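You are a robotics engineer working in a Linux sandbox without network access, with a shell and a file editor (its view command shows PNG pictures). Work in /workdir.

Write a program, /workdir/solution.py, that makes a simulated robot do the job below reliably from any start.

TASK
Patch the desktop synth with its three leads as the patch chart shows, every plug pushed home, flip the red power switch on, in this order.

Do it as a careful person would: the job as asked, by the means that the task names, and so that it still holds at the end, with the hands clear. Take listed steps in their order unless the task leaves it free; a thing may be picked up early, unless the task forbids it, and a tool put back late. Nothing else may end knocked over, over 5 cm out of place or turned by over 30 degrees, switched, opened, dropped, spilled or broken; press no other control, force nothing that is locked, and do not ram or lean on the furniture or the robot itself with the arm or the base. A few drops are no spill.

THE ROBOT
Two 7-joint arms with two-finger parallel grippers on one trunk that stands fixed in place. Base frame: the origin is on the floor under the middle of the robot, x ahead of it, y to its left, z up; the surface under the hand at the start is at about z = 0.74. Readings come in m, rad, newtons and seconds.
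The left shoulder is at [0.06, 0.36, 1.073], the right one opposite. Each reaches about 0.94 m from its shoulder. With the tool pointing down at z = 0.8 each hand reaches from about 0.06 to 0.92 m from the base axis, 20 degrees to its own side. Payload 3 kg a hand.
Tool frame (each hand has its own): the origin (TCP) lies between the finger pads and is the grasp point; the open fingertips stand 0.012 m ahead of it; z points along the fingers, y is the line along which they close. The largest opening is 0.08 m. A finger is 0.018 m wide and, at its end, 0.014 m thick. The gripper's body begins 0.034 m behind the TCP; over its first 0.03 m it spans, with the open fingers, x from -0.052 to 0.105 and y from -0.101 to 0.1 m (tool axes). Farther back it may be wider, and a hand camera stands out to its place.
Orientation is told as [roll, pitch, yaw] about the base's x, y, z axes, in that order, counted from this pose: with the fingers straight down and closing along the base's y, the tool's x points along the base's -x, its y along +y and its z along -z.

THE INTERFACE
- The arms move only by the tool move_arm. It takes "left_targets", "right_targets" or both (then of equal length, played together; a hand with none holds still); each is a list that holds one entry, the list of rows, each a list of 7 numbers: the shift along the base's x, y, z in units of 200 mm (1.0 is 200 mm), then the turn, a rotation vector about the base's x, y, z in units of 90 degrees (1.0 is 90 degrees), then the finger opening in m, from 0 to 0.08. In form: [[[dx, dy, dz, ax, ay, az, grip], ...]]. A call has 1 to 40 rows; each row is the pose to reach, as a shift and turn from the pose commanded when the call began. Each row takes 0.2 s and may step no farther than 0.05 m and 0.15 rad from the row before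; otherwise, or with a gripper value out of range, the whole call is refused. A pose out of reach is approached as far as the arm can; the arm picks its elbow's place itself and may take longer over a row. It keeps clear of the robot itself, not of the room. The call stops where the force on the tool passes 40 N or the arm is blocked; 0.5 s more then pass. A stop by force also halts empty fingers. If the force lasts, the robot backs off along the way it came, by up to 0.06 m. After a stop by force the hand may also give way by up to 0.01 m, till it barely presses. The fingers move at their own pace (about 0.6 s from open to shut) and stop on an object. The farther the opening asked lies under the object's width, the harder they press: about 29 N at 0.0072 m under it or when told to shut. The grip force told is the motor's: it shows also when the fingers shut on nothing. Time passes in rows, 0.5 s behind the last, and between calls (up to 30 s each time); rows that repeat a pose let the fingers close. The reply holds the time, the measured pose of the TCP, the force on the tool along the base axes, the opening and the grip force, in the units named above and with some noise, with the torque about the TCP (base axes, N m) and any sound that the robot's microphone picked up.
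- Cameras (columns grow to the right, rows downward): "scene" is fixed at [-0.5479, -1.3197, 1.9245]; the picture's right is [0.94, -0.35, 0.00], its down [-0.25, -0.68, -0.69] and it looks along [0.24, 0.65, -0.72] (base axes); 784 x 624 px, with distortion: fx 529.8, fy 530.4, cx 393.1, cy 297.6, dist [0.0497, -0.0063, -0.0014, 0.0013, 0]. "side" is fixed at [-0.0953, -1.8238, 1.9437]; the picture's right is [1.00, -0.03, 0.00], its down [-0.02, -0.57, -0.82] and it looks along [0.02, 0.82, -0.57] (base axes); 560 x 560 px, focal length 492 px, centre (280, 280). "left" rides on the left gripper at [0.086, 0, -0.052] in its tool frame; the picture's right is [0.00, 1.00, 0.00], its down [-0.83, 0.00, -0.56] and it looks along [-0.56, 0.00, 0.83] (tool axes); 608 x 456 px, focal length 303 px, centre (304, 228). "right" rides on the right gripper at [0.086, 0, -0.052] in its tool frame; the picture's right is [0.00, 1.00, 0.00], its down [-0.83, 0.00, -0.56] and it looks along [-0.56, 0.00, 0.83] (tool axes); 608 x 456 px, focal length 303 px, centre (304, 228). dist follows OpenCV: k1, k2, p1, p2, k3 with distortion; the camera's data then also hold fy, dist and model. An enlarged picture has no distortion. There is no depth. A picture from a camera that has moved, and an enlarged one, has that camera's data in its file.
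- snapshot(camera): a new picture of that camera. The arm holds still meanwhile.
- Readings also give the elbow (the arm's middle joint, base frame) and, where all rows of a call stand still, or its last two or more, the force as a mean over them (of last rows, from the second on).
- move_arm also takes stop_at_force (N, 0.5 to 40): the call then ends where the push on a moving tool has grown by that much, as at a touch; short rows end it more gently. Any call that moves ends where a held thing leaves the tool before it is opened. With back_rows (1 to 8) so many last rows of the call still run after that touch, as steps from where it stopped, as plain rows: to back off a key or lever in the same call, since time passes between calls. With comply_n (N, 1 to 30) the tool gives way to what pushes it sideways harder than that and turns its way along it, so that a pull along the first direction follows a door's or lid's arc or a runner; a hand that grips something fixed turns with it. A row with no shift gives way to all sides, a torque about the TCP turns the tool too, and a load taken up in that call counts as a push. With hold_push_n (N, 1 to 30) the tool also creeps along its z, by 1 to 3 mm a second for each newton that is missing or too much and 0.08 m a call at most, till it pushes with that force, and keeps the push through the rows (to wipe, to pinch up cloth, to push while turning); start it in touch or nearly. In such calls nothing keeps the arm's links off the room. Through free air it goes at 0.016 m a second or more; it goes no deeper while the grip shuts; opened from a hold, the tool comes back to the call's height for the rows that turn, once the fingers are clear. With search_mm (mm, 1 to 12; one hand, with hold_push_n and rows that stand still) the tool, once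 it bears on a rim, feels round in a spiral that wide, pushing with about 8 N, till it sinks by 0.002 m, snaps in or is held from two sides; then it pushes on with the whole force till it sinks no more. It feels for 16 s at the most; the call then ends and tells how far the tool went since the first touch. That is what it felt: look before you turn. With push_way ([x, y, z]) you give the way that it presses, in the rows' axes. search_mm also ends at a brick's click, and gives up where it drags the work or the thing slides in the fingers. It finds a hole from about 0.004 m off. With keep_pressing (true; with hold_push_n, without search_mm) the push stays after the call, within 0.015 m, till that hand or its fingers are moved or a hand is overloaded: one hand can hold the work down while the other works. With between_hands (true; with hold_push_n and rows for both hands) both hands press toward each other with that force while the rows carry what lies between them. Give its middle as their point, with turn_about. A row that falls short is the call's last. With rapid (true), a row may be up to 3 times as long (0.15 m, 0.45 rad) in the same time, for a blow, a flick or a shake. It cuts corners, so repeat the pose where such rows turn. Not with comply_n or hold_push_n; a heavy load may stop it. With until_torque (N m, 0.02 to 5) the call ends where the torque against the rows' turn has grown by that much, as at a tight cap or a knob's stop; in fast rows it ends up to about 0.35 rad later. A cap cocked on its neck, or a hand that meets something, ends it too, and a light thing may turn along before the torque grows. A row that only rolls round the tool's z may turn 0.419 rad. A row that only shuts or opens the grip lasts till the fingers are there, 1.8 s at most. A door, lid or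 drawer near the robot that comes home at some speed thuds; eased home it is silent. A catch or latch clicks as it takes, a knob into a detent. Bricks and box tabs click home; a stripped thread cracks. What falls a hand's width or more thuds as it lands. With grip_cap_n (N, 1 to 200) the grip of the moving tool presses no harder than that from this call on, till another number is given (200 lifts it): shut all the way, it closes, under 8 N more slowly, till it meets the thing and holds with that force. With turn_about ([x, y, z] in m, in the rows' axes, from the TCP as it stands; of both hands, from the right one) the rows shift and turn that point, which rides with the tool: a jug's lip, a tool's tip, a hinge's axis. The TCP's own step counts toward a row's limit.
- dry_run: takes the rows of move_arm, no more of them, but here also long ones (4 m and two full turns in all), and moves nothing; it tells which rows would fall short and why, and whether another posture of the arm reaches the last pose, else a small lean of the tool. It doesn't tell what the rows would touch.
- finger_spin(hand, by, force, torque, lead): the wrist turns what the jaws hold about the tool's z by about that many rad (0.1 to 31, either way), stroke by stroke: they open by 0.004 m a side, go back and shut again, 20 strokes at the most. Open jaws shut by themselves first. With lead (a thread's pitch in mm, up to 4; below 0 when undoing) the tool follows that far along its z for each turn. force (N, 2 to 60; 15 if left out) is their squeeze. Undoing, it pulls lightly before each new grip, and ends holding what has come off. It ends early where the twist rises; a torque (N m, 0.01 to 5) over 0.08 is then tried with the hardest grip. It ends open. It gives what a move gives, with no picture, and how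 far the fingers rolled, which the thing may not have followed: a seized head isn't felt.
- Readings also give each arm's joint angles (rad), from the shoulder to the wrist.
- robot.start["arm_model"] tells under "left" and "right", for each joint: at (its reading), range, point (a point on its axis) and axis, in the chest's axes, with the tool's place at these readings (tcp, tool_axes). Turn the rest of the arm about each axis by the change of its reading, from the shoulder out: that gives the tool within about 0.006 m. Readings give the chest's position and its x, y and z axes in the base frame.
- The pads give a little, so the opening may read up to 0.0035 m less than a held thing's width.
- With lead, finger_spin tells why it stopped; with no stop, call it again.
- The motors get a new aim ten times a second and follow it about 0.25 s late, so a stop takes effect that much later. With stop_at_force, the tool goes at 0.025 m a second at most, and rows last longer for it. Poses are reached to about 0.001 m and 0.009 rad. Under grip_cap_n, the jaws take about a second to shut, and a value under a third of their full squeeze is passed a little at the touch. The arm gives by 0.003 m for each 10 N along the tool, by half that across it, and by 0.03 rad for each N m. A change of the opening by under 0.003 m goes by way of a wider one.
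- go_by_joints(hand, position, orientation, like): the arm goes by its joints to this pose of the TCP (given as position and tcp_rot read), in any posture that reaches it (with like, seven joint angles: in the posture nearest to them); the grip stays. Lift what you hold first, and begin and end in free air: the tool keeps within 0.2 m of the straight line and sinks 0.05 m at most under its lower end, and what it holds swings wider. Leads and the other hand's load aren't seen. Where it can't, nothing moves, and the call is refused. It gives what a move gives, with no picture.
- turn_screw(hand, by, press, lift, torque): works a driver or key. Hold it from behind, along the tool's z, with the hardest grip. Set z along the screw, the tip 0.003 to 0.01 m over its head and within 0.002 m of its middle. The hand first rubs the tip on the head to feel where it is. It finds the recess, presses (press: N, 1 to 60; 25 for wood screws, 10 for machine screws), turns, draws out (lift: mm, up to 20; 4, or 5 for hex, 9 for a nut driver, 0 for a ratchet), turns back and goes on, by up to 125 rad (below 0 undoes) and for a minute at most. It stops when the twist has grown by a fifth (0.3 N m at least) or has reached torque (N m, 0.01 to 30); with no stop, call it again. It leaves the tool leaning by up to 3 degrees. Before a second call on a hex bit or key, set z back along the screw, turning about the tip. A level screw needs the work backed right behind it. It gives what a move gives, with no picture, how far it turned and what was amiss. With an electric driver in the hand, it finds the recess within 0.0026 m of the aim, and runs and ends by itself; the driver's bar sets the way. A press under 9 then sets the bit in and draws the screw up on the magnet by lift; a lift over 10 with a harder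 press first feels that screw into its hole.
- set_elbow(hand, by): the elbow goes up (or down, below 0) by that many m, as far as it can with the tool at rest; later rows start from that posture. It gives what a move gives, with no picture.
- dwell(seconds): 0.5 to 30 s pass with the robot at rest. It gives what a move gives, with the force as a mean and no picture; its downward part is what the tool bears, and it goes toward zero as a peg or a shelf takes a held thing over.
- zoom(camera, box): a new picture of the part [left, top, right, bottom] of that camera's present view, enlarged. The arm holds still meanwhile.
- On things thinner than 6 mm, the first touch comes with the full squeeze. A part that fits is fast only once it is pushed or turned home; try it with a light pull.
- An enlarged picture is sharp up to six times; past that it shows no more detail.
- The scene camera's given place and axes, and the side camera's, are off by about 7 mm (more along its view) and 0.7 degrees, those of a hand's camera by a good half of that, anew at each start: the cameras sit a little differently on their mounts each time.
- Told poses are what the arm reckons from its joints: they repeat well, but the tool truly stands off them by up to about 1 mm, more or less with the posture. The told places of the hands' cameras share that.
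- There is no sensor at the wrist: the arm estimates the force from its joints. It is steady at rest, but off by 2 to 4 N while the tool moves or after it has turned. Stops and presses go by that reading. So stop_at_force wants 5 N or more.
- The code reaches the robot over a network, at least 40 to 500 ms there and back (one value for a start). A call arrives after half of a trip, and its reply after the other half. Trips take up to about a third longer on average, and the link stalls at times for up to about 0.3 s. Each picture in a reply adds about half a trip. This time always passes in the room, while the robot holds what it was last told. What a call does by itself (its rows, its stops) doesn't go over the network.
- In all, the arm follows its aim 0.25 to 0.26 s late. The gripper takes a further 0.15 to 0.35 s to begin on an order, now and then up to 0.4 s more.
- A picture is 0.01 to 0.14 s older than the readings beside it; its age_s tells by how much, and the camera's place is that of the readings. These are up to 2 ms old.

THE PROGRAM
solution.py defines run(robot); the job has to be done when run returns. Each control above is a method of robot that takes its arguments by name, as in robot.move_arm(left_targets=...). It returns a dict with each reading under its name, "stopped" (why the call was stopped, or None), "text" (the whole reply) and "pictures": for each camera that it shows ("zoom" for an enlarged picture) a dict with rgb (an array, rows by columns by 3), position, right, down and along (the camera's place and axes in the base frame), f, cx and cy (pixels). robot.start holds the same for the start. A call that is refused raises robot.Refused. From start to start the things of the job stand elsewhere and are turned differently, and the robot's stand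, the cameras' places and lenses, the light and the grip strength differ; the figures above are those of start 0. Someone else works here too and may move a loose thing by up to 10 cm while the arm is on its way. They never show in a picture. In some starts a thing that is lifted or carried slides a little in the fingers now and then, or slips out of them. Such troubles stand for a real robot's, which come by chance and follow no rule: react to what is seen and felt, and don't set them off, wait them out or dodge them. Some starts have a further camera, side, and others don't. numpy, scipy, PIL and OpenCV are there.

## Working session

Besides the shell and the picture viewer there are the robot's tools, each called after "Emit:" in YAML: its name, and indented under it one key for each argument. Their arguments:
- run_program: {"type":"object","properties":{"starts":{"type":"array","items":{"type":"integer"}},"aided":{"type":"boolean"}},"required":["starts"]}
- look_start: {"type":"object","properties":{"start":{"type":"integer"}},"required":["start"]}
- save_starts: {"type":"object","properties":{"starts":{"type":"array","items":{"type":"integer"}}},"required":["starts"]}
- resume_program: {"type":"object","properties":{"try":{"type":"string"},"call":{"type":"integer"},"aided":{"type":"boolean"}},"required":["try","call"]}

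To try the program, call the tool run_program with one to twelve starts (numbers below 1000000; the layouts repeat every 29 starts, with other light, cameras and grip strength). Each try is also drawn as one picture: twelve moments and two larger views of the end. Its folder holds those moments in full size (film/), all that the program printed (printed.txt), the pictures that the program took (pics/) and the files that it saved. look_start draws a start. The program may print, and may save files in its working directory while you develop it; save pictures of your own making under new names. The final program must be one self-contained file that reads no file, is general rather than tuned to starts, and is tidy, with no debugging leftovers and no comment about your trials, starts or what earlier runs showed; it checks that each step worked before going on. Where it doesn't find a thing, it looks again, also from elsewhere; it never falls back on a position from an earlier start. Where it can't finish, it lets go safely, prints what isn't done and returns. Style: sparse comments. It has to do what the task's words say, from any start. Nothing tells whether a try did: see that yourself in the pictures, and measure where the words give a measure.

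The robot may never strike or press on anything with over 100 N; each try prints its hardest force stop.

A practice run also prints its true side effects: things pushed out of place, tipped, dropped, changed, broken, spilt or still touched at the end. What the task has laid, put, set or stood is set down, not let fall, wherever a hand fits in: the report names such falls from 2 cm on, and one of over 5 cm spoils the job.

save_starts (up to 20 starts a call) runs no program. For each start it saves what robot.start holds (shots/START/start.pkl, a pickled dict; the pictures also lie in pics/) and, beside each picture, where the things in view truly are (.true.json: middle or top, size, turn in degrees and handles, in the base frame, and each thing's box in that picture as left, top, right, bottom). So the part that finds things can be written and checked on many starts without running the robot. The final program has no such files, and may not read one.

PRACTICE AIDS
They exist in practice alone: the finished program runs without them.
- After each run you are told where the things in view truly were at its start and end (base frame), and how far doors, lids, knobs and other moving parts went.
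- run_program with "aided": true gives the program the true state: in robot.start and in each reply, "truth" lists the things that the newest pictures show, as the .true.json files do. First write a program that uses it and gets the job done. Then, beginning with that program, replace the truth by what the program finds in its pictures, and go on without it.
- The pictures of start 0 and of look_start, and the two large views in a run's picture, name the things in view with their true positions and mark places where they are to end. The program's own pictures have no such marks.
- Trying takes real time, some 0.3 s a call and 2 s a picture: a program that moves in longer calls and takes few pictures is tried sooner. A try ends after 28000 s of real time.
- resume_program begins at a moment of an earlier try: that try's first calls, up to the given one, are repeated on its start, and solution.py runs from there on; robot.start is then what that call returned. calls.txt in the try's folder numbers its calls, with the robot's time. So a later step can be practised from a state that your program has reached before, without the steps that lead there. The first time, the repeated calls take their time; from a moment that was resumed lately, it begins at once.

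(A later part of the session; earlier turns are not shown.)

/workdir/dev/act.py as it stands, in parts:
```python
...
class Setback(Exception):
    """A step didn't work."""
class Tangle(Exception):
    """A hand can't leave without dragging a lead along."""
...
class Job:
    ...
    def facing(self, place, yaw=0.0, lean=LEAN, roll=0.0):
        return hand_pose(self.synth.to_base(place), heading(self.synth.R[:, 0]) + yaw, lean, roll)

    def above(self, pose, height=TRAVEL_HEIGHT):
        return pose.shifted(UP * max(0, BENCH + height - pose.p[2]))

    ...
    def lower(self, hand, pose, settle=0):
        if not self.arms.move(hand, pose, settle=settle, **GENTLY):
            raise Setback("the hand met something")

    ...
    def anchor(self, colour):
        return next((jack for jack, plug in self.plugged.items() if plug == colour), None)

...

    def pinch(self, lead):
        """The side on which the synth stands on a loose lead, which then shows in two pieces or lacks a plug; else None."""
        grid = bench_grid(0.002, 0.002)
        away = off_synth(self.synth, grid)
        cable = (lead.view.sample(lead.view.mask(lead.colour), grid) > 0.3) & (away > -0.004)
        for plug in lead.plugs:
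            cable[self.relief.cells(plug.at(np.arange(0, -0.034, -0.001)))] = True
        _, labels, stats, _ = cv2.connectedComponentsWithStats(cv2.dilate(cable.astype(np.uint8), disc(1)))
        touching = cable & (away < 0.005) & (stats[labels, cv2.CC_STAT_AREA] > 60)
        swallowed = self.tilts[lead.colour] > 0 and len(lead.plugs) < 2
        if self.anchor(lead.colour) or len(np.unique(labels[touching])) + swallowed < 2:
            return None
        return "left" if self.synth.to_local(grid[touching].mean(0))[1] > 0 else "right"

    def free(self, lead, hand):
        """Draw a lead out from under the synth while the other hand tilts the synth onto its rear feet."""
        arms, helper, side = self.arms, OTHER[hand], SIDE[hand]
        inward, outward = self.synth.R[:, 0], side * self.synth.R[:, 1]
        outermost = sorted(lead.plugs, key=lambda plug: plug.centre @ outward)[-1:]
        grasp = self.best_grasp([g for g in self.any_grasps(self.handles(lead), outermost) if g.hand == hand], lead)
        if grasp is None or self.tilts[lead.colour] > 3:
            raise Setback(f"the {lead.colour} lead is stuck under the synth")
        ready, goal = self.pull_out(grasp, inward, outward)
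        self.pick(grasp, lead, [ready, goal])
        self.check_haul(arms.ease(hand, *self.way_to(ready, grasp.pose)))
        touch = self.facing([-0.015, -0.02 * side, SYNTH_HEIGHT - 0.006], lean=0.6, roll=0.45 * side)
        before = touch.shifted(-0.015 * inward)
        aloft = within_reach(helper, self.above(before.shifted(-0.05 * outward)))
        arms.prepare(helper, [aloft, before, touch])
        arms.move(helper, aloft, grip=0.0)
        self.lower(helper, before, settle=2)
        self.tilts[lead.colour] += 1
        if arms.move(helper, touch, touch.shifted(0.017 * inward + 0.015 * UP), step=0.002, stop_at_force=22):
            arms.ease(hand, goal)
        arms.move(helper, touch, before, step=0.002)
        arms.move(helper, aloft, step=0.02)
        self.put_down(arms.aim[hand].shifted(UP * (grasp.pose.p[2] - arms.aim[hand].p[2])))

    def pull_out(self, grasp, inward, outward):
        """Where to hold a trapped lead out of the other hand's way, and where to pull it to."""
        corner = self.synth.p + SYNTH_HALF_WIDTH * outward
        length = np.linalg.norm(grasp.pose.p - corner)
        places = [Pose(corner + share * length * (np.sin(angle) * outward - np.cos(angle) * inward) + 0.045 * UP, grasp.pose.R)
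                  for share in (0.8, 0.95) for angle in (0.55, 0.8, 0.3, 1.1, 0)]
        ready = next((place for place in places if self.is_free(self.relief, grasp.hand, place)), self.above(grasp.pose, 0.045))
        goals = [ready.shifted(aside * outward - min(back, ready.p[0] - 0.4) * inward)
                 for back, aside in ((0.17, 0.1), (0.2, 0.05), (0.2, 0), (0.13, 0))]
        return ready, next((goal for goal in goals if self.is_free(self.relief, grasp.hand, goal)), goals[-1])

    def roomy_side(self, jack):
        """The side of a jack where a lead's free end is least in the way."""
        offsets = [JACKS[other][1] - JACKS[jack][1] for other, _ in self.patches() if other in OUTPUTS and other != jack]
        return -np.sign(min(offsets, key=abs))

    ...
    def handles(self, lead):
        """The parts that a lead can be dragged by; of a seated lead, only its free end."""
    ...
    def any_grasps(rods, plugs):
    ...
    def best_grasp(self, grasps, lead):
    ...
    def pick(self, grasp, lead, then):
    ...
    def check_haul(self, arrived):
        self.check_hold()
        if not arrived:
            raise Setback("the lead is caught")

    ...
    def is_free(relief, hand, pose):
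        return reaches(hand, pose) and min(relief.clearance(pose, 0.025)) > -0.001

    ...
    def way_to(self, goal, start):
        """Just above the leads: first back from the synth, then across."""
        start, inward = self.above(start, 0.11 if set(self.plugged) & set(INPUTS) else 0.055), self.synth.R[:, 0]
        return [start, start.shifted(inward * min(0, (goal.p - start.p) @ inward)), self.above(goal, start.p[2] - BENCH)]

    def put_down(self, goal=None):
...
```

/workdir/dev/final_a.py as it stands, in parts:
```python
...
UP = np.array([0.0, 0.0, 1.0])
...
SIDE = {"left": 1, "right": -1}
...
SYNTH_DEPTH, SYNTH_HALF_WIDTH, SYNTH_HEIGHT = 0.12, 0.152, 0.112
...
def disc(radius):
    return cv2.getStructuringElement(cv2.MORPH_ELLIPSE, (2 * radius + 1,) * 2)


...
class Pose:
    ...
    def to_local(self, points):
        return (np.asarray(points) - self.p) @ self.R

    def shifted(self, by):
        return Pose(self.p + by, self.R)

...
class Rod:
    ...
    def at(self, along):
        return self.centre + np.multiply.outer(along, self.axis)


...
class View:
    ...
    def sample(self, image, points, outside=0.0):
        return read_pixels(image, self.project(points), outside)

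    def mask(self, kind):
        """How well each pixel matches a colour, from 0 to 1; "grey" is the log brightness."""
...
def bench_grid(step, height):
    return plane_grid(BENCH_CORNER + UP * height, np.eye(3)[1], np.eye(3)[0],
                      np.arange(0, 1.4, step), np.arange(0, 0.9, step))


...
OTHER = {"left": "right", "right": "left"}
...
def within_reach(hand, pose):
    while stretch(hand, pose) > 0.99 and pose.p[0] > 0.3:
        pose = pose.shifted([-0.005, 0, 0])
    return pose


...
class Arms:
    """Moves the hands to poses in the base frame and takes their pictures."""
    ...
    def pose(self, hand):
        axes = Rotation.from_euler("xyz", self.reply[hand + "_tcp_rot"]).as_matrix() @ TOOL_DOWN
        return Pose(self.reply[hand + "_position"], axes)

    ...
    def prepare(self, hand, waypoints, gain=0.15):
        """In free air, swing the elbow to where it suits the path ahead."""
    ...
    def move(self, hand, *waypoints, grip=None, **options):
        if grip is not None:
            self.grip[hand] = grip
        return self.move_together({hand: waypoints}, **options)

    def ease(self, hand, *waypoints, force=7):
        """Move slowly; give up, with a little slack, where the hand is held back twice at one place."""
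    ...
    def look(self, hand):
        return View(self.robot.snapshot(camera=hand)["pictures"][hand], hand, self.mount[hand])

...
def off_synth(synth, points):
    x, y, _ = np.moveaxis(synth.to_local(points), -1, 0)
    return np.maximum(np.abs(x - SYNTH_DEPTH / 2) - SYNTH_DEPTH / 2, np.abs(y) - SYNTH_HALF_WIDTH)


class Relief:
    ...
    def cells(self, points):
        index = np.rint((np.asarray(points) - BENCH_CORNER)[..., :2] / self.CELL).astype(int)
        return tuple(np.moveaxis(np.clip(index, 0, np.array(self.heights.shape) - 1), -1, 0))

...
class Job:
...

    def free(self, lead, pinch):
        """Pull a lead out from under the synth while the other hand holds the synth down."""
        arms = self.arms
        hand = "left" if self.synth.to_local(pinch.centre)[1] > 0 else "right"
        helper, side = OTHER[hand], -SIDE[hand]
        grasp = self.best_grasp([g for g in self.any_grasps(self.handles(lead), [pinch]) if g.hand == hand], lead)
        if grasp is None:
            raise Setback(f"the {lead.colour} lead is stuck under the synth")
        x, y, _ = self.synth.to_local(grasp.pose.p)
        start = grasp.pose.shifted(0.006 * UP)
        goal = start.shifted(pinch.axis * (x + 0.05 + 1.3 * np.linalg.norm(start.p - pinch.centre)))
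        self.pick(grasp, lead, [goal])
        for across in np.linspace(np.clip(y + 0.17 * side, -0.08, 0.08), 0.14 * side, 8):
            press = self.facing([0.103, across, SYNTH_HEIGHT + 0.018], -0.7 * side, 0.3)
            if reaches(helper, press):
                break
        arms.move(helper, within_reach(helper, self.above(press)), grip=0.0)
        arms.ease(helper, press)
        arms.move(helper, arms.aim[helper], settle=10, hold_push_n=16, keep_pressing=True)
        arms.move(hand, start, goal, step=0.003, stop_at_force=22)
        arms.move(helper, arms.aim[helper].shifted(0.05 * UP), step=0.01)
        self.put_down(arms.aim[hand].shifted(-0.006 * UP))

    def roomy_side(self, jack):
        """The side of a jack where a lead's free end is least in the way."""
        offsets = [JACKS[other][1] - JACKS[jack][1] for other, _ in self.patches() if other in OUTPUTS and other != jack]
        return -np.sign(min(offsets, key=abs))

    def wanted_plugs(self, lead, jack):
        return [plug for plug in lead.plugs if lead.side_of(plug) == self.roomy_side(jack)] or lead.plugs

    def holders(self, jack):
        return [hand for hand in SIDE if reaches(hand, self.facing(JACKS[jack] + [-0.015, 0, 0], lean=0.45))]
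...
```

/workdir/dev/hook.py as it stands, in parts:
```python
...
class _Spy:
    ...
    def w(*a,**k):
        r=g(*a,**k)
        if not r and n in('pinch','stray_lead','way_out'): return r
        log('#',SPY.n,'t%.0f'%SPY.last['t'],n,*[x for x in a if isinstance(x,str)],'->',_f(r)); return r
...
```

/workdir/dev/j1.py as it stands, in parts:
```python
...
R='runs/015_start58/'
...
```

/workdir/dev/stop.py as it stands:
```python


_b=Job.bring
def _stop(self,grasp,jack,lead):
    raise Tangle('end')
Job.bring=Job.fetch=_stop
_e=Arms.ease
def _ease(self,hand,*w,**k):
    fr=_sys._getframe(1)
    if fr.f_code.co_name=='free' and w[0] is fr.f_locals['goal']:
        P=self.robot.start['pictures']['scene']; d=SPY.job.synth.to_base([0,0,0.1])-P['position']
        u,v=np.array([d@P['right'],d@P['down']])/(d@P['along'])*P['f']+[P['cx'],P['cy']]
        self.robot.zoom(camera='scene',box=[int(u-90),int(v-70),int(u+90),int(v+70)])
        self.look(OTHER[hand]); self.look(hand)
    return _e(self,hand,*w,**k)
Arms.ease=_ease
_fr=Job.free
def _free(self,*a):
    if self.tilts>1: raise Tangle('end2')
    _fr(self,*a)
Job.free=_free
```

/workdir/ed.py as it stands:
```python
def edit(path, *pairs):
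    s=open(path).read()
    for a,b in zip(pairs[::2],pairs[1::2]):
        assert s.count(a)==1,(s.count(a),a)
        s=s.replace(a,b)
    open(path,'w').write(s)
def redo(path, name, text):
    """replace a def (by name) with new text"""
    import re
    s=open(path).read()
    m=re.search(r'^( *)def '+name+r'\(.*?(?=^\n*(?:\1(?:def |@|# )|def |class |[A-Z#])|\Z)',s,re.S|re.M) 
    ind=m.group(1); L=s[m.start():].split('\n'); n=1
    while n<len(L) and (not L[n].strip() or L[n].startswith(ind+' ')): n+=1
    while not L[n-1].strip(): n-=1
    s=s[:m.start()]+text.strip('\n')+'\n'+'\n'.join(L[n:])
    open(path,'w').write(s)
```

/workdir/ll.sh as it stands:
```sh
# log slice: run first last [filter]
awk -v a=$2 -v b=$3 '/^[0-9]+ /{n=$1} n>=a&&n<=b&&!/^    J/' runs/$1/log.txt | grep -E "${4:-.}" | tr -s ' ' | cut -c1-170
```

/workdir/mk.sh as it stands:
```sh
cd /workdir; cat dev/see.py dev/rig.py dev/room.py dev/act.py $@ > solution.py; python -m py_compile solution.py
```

```bash
cd /workdir && cp dev/act.py dev/act_032.py && python - <<'E'
from ed import *
redo('dev/act.py','pinch','''
    def pinch(self, lead):
        """The place where the synth stands on a loose lead, which then shows in two pieces or lacks a plug; else None."""
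        grid = bench_grid(0.002, 0.002)
        away = off_synth(self.synth, grid)
        cable = (lead.view.sample(lead.view.mask(lead.colour), grid) > 0.3) & (away > -0.004)
        for plug in lead.plugs:
            cable[self.relief.cells(plug.at(np.arange(0, -0.034, -0.001)))] = True
        _, labels, stats, _ = cv2.connectedComponentsWithStats(cv2.dilate(cable.astype(np.uint8), disc(1)))
        touching = cable & (away < 0.005) & (stats[labels, cv2.CC_STAT_AREA] > 60)
        swallowed = self.tilts[lead.colour] > 0 and len(lead.plugs) < 2
        if self.anchor(lead.colour) or len(np.unique(labels[touching])) + swallowed < 2:
            return None
        return Rod(max(grid[touching], key=lambda spot: abs(self.synth.to_local(spot)[1])), -self.synth.R[:, 0])
''')
redo('dev/act.py','free','''
    def free(self, lead, pinch):
        """Draw a lead out from under the synth while the other hand tilts the synth onto its rear feet."""
        arms, inward = self.arms, self.synth.R[:, 0]
        hand = "left" if self.synth.to_local(pinch.centre)[1] > 0 else "right"
        helper, side = OTHER[hand], SIDE[hand]
        outward = side * self.synth.R[:, 1]
        outermost = sorted(lead.plugs, key=lambda plug: plug.centre @ outward)[-1:]
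        rods = [rod for rod in self.handles(lead) if np.linalg.norm(rod.centre - pinch.centre) < 0.19]
        grasp = self.best_grasp([grasp for grasp in self.any_grasps(rods, outermost) if grasp.hand == hand], lead)
        if grasp is None or self.tilts[lead.colour] > 3:
            raise Setback(f"the {lead.colour} lead is stuck under the synth")
        slack = 0.8 * np.linalg.norm(grasp.pose.p - pinch.centre)
        places = [Pose(pinch.centre + slack * (np.sin(angle) * outward - np.cos(angle) * inward) + 0.03 * UP, grasp.pose.R)
                  for angle in (0.55, 0.8, 0.3, 1.1)]
        ready = max(places, key=lambda place: self.is_free(self.relief, hand, place))
        goal = ready.shifted(-inward * min(0.13, ready.p[0] - 0.4))
        self.pick(grasp, lead, [ready, goal])
        self.check_haul(arms.ease(hand, *self.way_to(ready, grasp.pose), ready))
        touch = self.facing([-0.015, -0.02 * side, SYNTH_HEIGHT - 0.006], lean=0.6, roll=0.45 * side)
        before = touch.shifted(-0.015 * inward)
        aloft = within_reach(helper, self.above(before.shifted(-0.05 * outward)))
        arms.prepare(helper, [aloft, before, touch])
        arms.move(helper, aloft, grip=0.0)
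        self.lower(helper, before, settle=2)
        self.tilts[lead.colour] += 1
        if arms.move(helper, touch, touch.shifted(0.018 * inward + 0.016 * UP), step=0.002, stop_at_force=22):
            arms.ease(hand, goal)
        arms.move(helper, touch, before, step=0.002)
        arms.move(helper, aloft, step=0.02)
        self.put_down(arms.aim[hand].shifted(UP * (grasp.pose.p[2] - arms.aim[hand].p[2])))
''')
s=open('dev/act.py').read()
i=s.index('    def pull_out'); j=s.index('    def roomy_side')
open('dev/act.py','w').write(s[:i]+s[j:])
E
sh ll.sh 032_start165 59 93 'free|#' | head -40; sh ll.sh 031_start380 116 135 | head -40
```

```text
# 61 t131 inspect green -> green ['P[-186, -252, 0]138/-0'] cable16
# 61 t131 pinch -> right
# 61 t131 best_grasp -> G(right P[-186, -252, 0]138/-0 skew180 lean6 op28 c0.2)
68 t152 pick<free r [ 506.3 -323.1 753.5] [ 0.2 -5.5 -44.2] F [-0.7, 1.0, 0.8] w13.1
69 t153 pick<free r [ 506.3 -323.1 753.5] [ 0.2 -5.5 -44.2] F [-0.5, 1.0, 0.8] w12.4
70 t156 free<patch r [ 507. -324.9 795. ] [ 0.2 -5.5 -44.2] F [0.7, 0.5, 0.1] w12.4
71 t156 free<patch r [ 507.1 -324.9 795. ] [ 0.2 -5.5 -44.2] F [0.0, 0.0, -0.4] w12.4
72 t159 free<patch r [ 544.5 -305.5 794.9] [ 0.2 -5.5 -44.2] F [-0.5, 0.1, -0.7] w12.4
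74 t165 free<patch l [671.8 -5.7 960.1] [-30.5 -30.4 13.3] F [-0.2, -1.3, -0.9] w0.0
75 t171 free<patch l [670.1 -54.2 853.1] [-30.4 -30.4 13.4] F [-0.9, 1.0, 0.7] w0.0
76 t175 free<patch l [698.3 -55.2 864.6] [-30.2 -29.9 13.4] F [-9.6, 2.6, -2.4] w0.0
77 t183 free<patch r [ 395.4 -398.1 791.7] [ 0.2 -5.5 -44.2] F [0.2, 0.0, 0.7] w12.4
78 t188 free<patch l [669.5 -53.7 853.2] [-30.5 -30.4 13.4] F [0.8, -0.7, -0.6] w0.0
79 t190 free<patch l [671.6 -3.4 959.9] [-30.4 -30.4 13.4] F [1.0, -1.8, -0.9] w0.0
80 t190 put_down<free r [ 394.8 -397.8 794.9] [ 0.2 -5.5 -44.2] F [-0.5, 0.5, 0.3] w12.4
81 t191 put_down<free r [ 394.9 -397.8 794.9] [ 0.2 -5.5 -44.2] F [0.0, 0.1, 0.1] w12.4
82 t192 put_down<free r [ 394.9 -397.7 794.9] [ 0.2 -5.5 -44.2] F [0.0, 0.1, -0.2] w12.4
83 t193 put_down<free r [ 394.8 -398.1 771.8] [ 0.2 -5.5 -44.2] F [0.6, 0.1, -1.2] w12.4
84 t196 put_down<free r [ 394.4 -397.7 755.8] [ 0.2 -5.5 -44.2] F [-1.4, -0.4, 0.4] w12.4
# 93 t210 inspect green -> green ['P[-71, -112, 6]81/0'] cable21
# 93 t210 best_grasp -> G(right P[-71, -112, 6]81/0 skew-20 lean30 op36 c1.0)
# 93 t210 landing LFO OUT -> 0.0350
116 zoom left inspect<patch
# 116 t264 inspect purple -> purple ['P[148, 235, 6]34/1', 'P[124, 269, 6]34/1'] cable19
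# 116 t264 pinch -> R[46, 156, 2]180/-0
# 116 t264 best_grasp -> G(left R[71, 235, 2]29/0 skew205 lean6 op30 c2.6)
117 t270 fly<straddle l [820.5 270.3 930.7] [ 0. -5.6 -131.4] F [-1.3, -0.1, -1.0] w29.5
117 t270 fly<straddle r [ 420.5 -550.2 1100.3] [ 0. -0.1 0.4] F [1.3, -0.5, 2.4] w79.9
118 t275 straddle<pick l [820.4 270. 828.2] [ 0. -5.6 -131.1] F [1.1, -0.1, 1.0] w29.5
119 zoom left straddle<pick
120 t278 straddle<pick l [819.4 271.1 768.9] [ 0. -5.6 -131.1] F [-0.3, 0.2, -1.2] w29.5
121 t281 straddle<pick l [819.3 271.2 753.2] [ 0. -5.6 -131.1] F [-0.3, -1.1, 0.8] w29.5
122 t284 pick<free l [819.3 271.6 753.2] [ 0. -5.6 -131.1] F [-0.4, -0.9, 0.5] w4.7
123 t285 pick<free l [819.5 270.7 753.2] [ 0. -5.6 -131.2] F [0.3, -0.2, 1.0] w3.6
124 t288 free<patch l [819.8 269.9 795. ] [ 0. -5.6 -131.2] F [-0.4, 1.2, -2.3] w3.6
125 t292 free<patch l [737.7 277.1 795. ] [ 0. -5.6 -131.1] F [-0.6, 0.0, 1.9] w3.6
126 t293 free<patch l [737. 262.7 794.5] [ 0.1 -5.6 -130.9] F [1.5, 1.0, -0.9] w3.6
# 126 free<patch !! ["stopped in row 5 (left hand): the force on the tool changed by as much as was asked; the commanded pose now lies on the row's line, as far along as 
127 t294 free<patch l [737.6 276.6 795.6] [ 0. -5.6 -130.9] F [0.4, 0.0, -0.2] w3.6
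128 t296 free<patch l [736.3 261.8 795.4] [ 0.2 -5.8 -130.4] F [-2.4, 3.6, -1.4] w3.6
# 128 free<patch !! ["stopped in row 6 (left hand): the force on the tool changed by as much as was asked; the commanded pose now lies on the row's line, as far along as 
129 t297 free<patch l [738. 275.4 795.4] [ -0.2 -5.5 -131.4] F [-0.6, 1.0, 0.0] w3.6
# 129 SETBACK the lead is caught free<patch
# 129 t297 resting_place purple -> [-220, 210, 13]-126
130 t298 put_down l [737.9 275.6 795.4] [ -0.2 -5.5 -131.4] F [0.1, -0.1, -0.3] w3.6
131 t302 put_down l [658.3 281.3 795. ] [ -0.4 -5.9 -131.7] F [1.8, -0.3, -1.3] w3.6
# 131 put_down !! ["stopped in row 18 (left hand): the force on the tool changed by as much as was asked; the commanded pose now lies on the row's line, as far along as t
132 t303 put_down l [672.6 281.3 795.5] [ -0.3 -5.5 -131.3] F [1.7, -0.8, -0.2] w3.6
133 t304 put_down l [654.4 282. 794.5] [ 0. -5.4 -131.1] F [0.1, -1.1, -1.1] w3.6
# 133 put_down !! ["stopped in row 6 (left hand): the force on the tool changed by as much as was asked; the commanded pose now lies on the row's line, as far along as th
134 t305 put_down l [668.9 282.4 795.1] [ -0.3 -5.8 -131.5] F [-1.0, 0.6, -0.5] w3.6
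135 t307 put_down l [668.7 282.5 771.4] [ -0.3 -5.7 -131.5] F [-1.1, 0.2, 0.3] w3.6
```

```bash
cd /workdir && sh ll.sh 032_start78 24 40 | cut -c1-120; sh ll.sh 031_start78 24 36 | cut -c1-120;  sh ll.sh 031_start107 30 40 | cut -c1-120; sh ll.sh 032_start438 100 150 'free|pinch|inspect p' | cut -c1-120
```

```text
24 zoom right inspect<patch
# 24 t45 inspect green -> green ['P[-108, -12, 7]128/-0', 'P[-75, 14, 7]128/-0'] cable14
# 24 t45 pinch -> right
# 24 t45 best_grasp -> G(right P[-108, -12, 7]128/-0 skew0 lean6 op17 c0.3)
25 t52 fly<straddle l [ 419.2 549.7 1100. ] [ 0. 0.1 -0.4] F [-1.6, -0.1, 0.1] w80.0
25 t52 fly<straddle r [564.5 -54.4 929.5] [ -0.3 -10.3 125.6] F [-0.7, -0.9, 0.7] w17.6
26 t58 straddle<pick r [563.2 -53.8 828.4] [ -0.4 -5.9 125.2] F [-0.6, 1.6, -0.5] w17.6
27 zoom right straddle<pick
28 t62 straddle<pick r [564.4 -55.1 769.4] [ 0.3 -5.8 125.1] F [-0.4, -0.8, 1.7] w17.6
29 t65 straddle<pick r [564.1 -55.3 753.7] [ 0.3 -5.8 125.1] F [0.4, -0.2, 0.5] w17.6
30 t68 pick<free r [564.1 -55.3 753.8] [ 0.3 -5.8 125.1] F [1.4, -0.4, 0.5] w5.9
31 t70 pick<free r [564.1 -55.3 753.8] [ 0.3 -5.8 125.1] F [1.3, -0.5, 0.3] w5.0
32 t73 free<patch r [563.8 -54.5 794.9] [ 0.3 -5.9 125.2] F [-0.1, -1.9, -2.1] w5.0
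33 t74 free<patch r [549.7 -54.7 794.3] [ 0.2 -5.8 125.2] F [2.8, -4.2, -2.1] w5.0
34 t83 free<patch r [ 539.8 -251.9 795. ] [ 0.2 -5.9 125.5] F [2.1, 2.0, -0.1] w5.0
35 t87 free<patch r [ 539.7 -298.6 795.8] [ -0.9 -5.5 126.6] F [4.5, 3.3, -1.6] w5.5
# 35 free<patch !! ["stopped in row 11 (right hand): the force on the tool changed by as much as was asked; the commande
36 t88 free<patch r [ 537.9 -284.2 795.5] [ 0.1 -5.7 125.3] F [3.0, 1.5, -0.6] w5.3
37 t90 free<patch r [ 536.4 -302.8 794.2] [ 0. -5.7 125.1] F [4.7, 4.1, -1.7] w5.5
# 37 free<patch !! ["stopped in row 5 (right hand): the force on the tool changed by as much as was asked; the commanded
38 t92 free<patch r [ 535.7 -289.1 793.9] [ 0.9 -5.9 124.4] F [1.6, 2.5, -1.8] w5.3
# 38 SETBACK the lead is caught free<patch
# 38 t92 resting_place green -> [-120, -210, 15]0
39 t93 put_down r [ 535.7 -289. 794.1] [ 0.8 -5.8 124.4] F [2.3, 1.6, 0.0] w5.3
40 t94 put_down r [ 535.8 -289. 794.1] [ 0.8 -5.8 124.4] F [2.3, 1.6, -0.5] w5.3
24 zoom right inspect<patch
# 24 t45 inspect green -> green ['P[-108, -11, 7]128/-0', 'P[-75, 15, 7]128/-0'] cable14
# 24 t45 pinch -> R[-2, -146, 3]-180/0
# 24 t45 best_grasp -> G(right P[-108, -11, 7]128/-0 skew180 lean6 op28 c0.3)
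25 t51 fly<straddle l [ 421. 549.6 1100. ] [ 0.1 0.4 -0.3] F [-0.3, 0.1, -0.9] w80.0
25 t51 fly<straddle r [588.6 -90. 929.6] [ -0.1 -10. -54.7] F [1.3, -1.5, -0.3] w27.5
26 t57 straddle<pick r [589. -88.8 828.5] [ -0.2 -5.7 -54.7] F [0.0, 0.0, -1.4] w27.5
27 zoom right straddle<pick
28 t62 straddle<pick r [587.1 -88. 769.3] [ -0.2 -5.7 -54.7] F [1.4, -1.2, 1.7] w27.5
29 t65 straddle<pick r [587.4 -88. 753.7] [ -0.2 -5.7 -54.7] F [-0.1, 0.0, 0.6] w27.5
30 t69 pick<free r [587.4 -88. 753.8] [ -0.2 -5.7 -54.7] F [0.0, -0.2, 0.0] w13.7
31 t71 pick<free r [587.4 -88. 753.8] [ -0.2 -5.7 -54.7] F [0.0, -0.1, -0.1] w12.6
32 t74 free<patch r [588.4 -89.4 794.9] [ -0.2 -5.7 -54.7] F [-0.4, -1.6, -2.0] w12.6
33 t75 free<patch r [578.6 -88.3 794.5] [ -0.1 -5.7 -54.7] F [1.7, -0.8, -1.1] w12.6
34 t84 free<patch r [ 568.7 -281.2 794.7] [ -0.2 -5.6 -54.6] F [2.1, 0.2, -1.6] w12.6
35 t87 go_by_joints<prepare l [ 420. 550.2 1100.2] [0.1 0.1 0.2] F [-1.4, -1.2, -0.7] w80.0
36 t91 free<patch l [664.5 -2.1 960. ] [-30.2 -30.5 13.7] F [-0.7, 0.0, -1.6] w0.0
30 t59 pick<free r [563. -55.8 753.8] [ 0. -5.4 125.1] F [0.5, -1.5, -2.7] w5.6
31 t61 pick<free r [563. -55.8 753.8] [ 0. -5.4 125.2] F [0.7, -1.6, -2.9] w4.8
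32 t63 free<patch r [562.7 -55.3 794. ] [ 0.1 -5.5 125.2] F [2.5, 0.4, 0.6] w4.8
33 t64 free<patch r [550.1 -55.7 794. ] [ 0. -5.5 125.2] F [3.9, -3.2, -2.7] w4.8
34 t73 free<patch r [ 540.3 -249.1 794.7] [ -0.1 -5.6 125.7] F [-0.7, 0.5, 0.4] w5.2
35 t76 free<patch r [ 540. -287.3 794.8] [ -0.5 -5.6 126.2] F [5.7, 3.5, -3.6] w5.2
# 35 free<patch !! ["stopped in row 10 (right hand): the force on the tool changed by as much as was asked; the commande
36 t77 free<patch r [ 539. -272.4 794.5] [ -0.1 -5.4 125.4] F [4.5, 1.4, -1.8] w5.2
37 t79 free<patch r [ 538.1 -297.1 795.8] [ 0. -5.7 125. ] F [3.2, 6.3, -2.3] w5.2
38 t81 go_by_joints<prepare l [ 420.1 550.5 1099.9] [ 0. -0.3 -0.1] F [2.4, 0.2, -2.7] w79.9
39 t85 free<patch l [663.2 -4.1 960.5] [-30.4 -30.1 13.9] F [1.4, -0.6, -1.1] w0.0
40 t91 free<patch l [661.2 -53.8 845.9] [-30.5 -30.2 13.9] F [2.1, -1.4, -0.3] w0.0
# 116 t299 inspect purple -> purple ['P[125, 269, 6]34/1', 'P[149, 234, 6]34/1'] cable17
# 116 t299 pinch -> left
122 t322 pick<free l [822.6 269.2 753.1] [ 0. -5.9 -131.1] F [0.2, -1.6, -0.9] w4.5
123 t323 pick<free l [822.6 269.2 753. ] [ 0. -5.9 -131.1] F [-0.6, -1.4, -0.5] w4.2
124 t326 free<patch l [822.1 269.7 794.7] [ 0. -5.9 -131.1] F [0.2, 0.0, -0.3] w3.9
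125 t332 free<patch l [699. 279. 795.7] [ 0. -5.9 -131.1] F [1.6, 0.5, -0.5] w3.9
126 t333 free<patch l [699.7 290.8 795.1] [ 0. -5.9 -131. ] F [-1.9, -1.0, -0.1] w3.9
127 t337 free<patch r [694.4 -28. 959.8] [ 30. -30.5 -21.1] F [0.5, -1.1, 0.7] w0.0
128 t343 free<patch r [698. 22.5 846.3] [ 30.1 -30.6 -21. ] F [-0.5, -1.3, -1.6] w0.0
129 t348 free<patch r [724.5 21.9 858.8] [ 30.4 -30.1 -20.8] F [-15.1, 1.2, -1.8] w0.0
130 t357 free<patch l [537.7 403.3 785.2] [ 0. -5.9 -131.1] F [0.4, -1.7, 0.0] w3.9
131 t362 free<patch r [698.5 22.2 845.7] [ 30.7 -30.8 -20.9] F [-0.1, 1.5, 1.7] w0.0
132 t364 free<patch r [694.7 -26.9 959.7] [ 30.7 -30.7 -20.9] F [-0.7, 0.9, 0.0] w0.0
133 t365 put_down<free l [537.9 403.6 794.6] [ 0. -6. -131.1] F [0.7, -0.2, -0.3] w3.9
134 t366 put_down<free l [537.9 403.5 794.6] [ 0. -6. -131.1] F [0.6, 0.0, 0.1] w3.9
135 t367 put_down<free l [537.9 403.5 794.6] [ 0. -6. -131.1] F [0.3, 0.2, 0.0] w3.9
136 t369 put_down<free l [538. 404.1 771.3] [ 0. -6. -131.1] F [-0.3, -0.9, -1.0] w3.9
137 t372 put_down<free l [537.7 404. 754.6] [ 0. -6. -131.1] F [-0.3, 0.2, 0.7] w4.2
# 145 t390 inspect purple -> purple ['P[-36, 248, 5]1/0', 'P[-188, 399, 5]63/1'] cable21
```

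```bash
cd /workdir && cp dev/act_032.py dev/act.py && python - <<'E'
from ed import *
redo('dev/act.py','free','''
    def free(self, lead, hand):
        """Draw a lead out from under the synth while the other hand tilts the synth onto its rear feet."""
        arms, helper, side = self.arms, OTHER[hand], SIDE[hand]
        inward, outward = self.synth.R[:, 0], side * self.synth.R[:, 1]
        grasp, ready = self.hold_for_freeing(lead, hand, inward, outward)
        goal = ready.shifted(-inward * min(0.13, ready.p[0] - 0.4))
        self.pick(grasp, lead, [ready, goal])
        self.check_haul(arms.ease(hand, *self.way_to(ready, grasp.pose), ready))
        touch = self.facing([-0.015, -0.02 * side, SYNTH_HEIGHT - 0.006], lean=0.6, roll=0.45 * side)
        before = touch.shifted(-0.015 * inward)
        aloft = within_reach(helper, self.above(before.shifted(-0.05 * outward)))
        arms.prepare(helper, [aloft, before, touch])
        arms.move(helper, aloft, grip=0.0)
        self.lower(helper, before, settle=2)
        self.tilts[lead.colour] += 1
        if arms.move(helper, touch, touch.shifted(0.018 * inward + 0.016 * UP), step=0.002, stop_at_force=22):
            arms.ease(hand, goal)
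        arms.move(helper, touch, before, step=0.002)
        arms.move(helper, aloft, step=0.02)
        self.put_down(arms.aim[hand].shifted(UP * (grasp.pose.p[2] - arms.aim[hand].p[2])))
''')
redo('dev/act.py','pull_out','''
    def hold_for_freeing(self, lead, hand, inward, outward):
        """How to take a trapped lead, and where to hold it slack and out of the other hand's way."""
        corner = self.synth.p + SYNTH_HALF_WIDTH * outward
        outermost = sorted(lead.plugs, key=lambda plug: plug.centre @ outward)[-1:]
        grasps = self.any_grasps([rod for rod in self.handles(lead) if np.linalg.norm(rod.centre - corner) < 0.19], outermost)
        grasp = self.best_grasp([grasp for grasp in grasps if grasp.hand == hand and grasp.along <= 0], lead)
        if grasp is None or self.tilts[lead.colour] > 3:
            raise Setback(f"the {lead.colour} lead is stuck under the synth")
        length = np.linalg.norm(grasp.pose.p - corner)
        places = [Pose(corner + share * length * (np.sin(angle) * outward - np.cos(angle) * inward) + 0.025 * UP, grasp.pose.R)
                  for share in (0.8, 0.95) for angle in (0.55, 0.8, 0.3, 1.1, 0)]
        return grasp, next((place for place in places if self.is_free(self.relief, hand, place)), self.above(grasp.pose, 0.025))
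''')
open('dev/stop.py','w').write('''

def _stop(self,grasp,jack,lead):
    raise Tangle('end')
Job.bring=Job.fetch=_stop
_e=Arms.ease
def _ease(self,hand,*w,**k):
    fr=_sys._getframe(1)
    if fr.f_code.co_name=='free' and w[0] is fr.f_locals['goal']:
        self.look(hand)
    return _e(self,hand,*w,**k)
Arms.ease=_ease
_fr=Job.free; _N=[0]
def _free(self,*a):
    _N[0]+=1
    if _N[0]>3: raise Tangle('end2')
    _fr(self,*a)
Job.free=_free
''')
E
sh mk.sh dev/hook.py dev/stop.py
```

```text
(no output)
```

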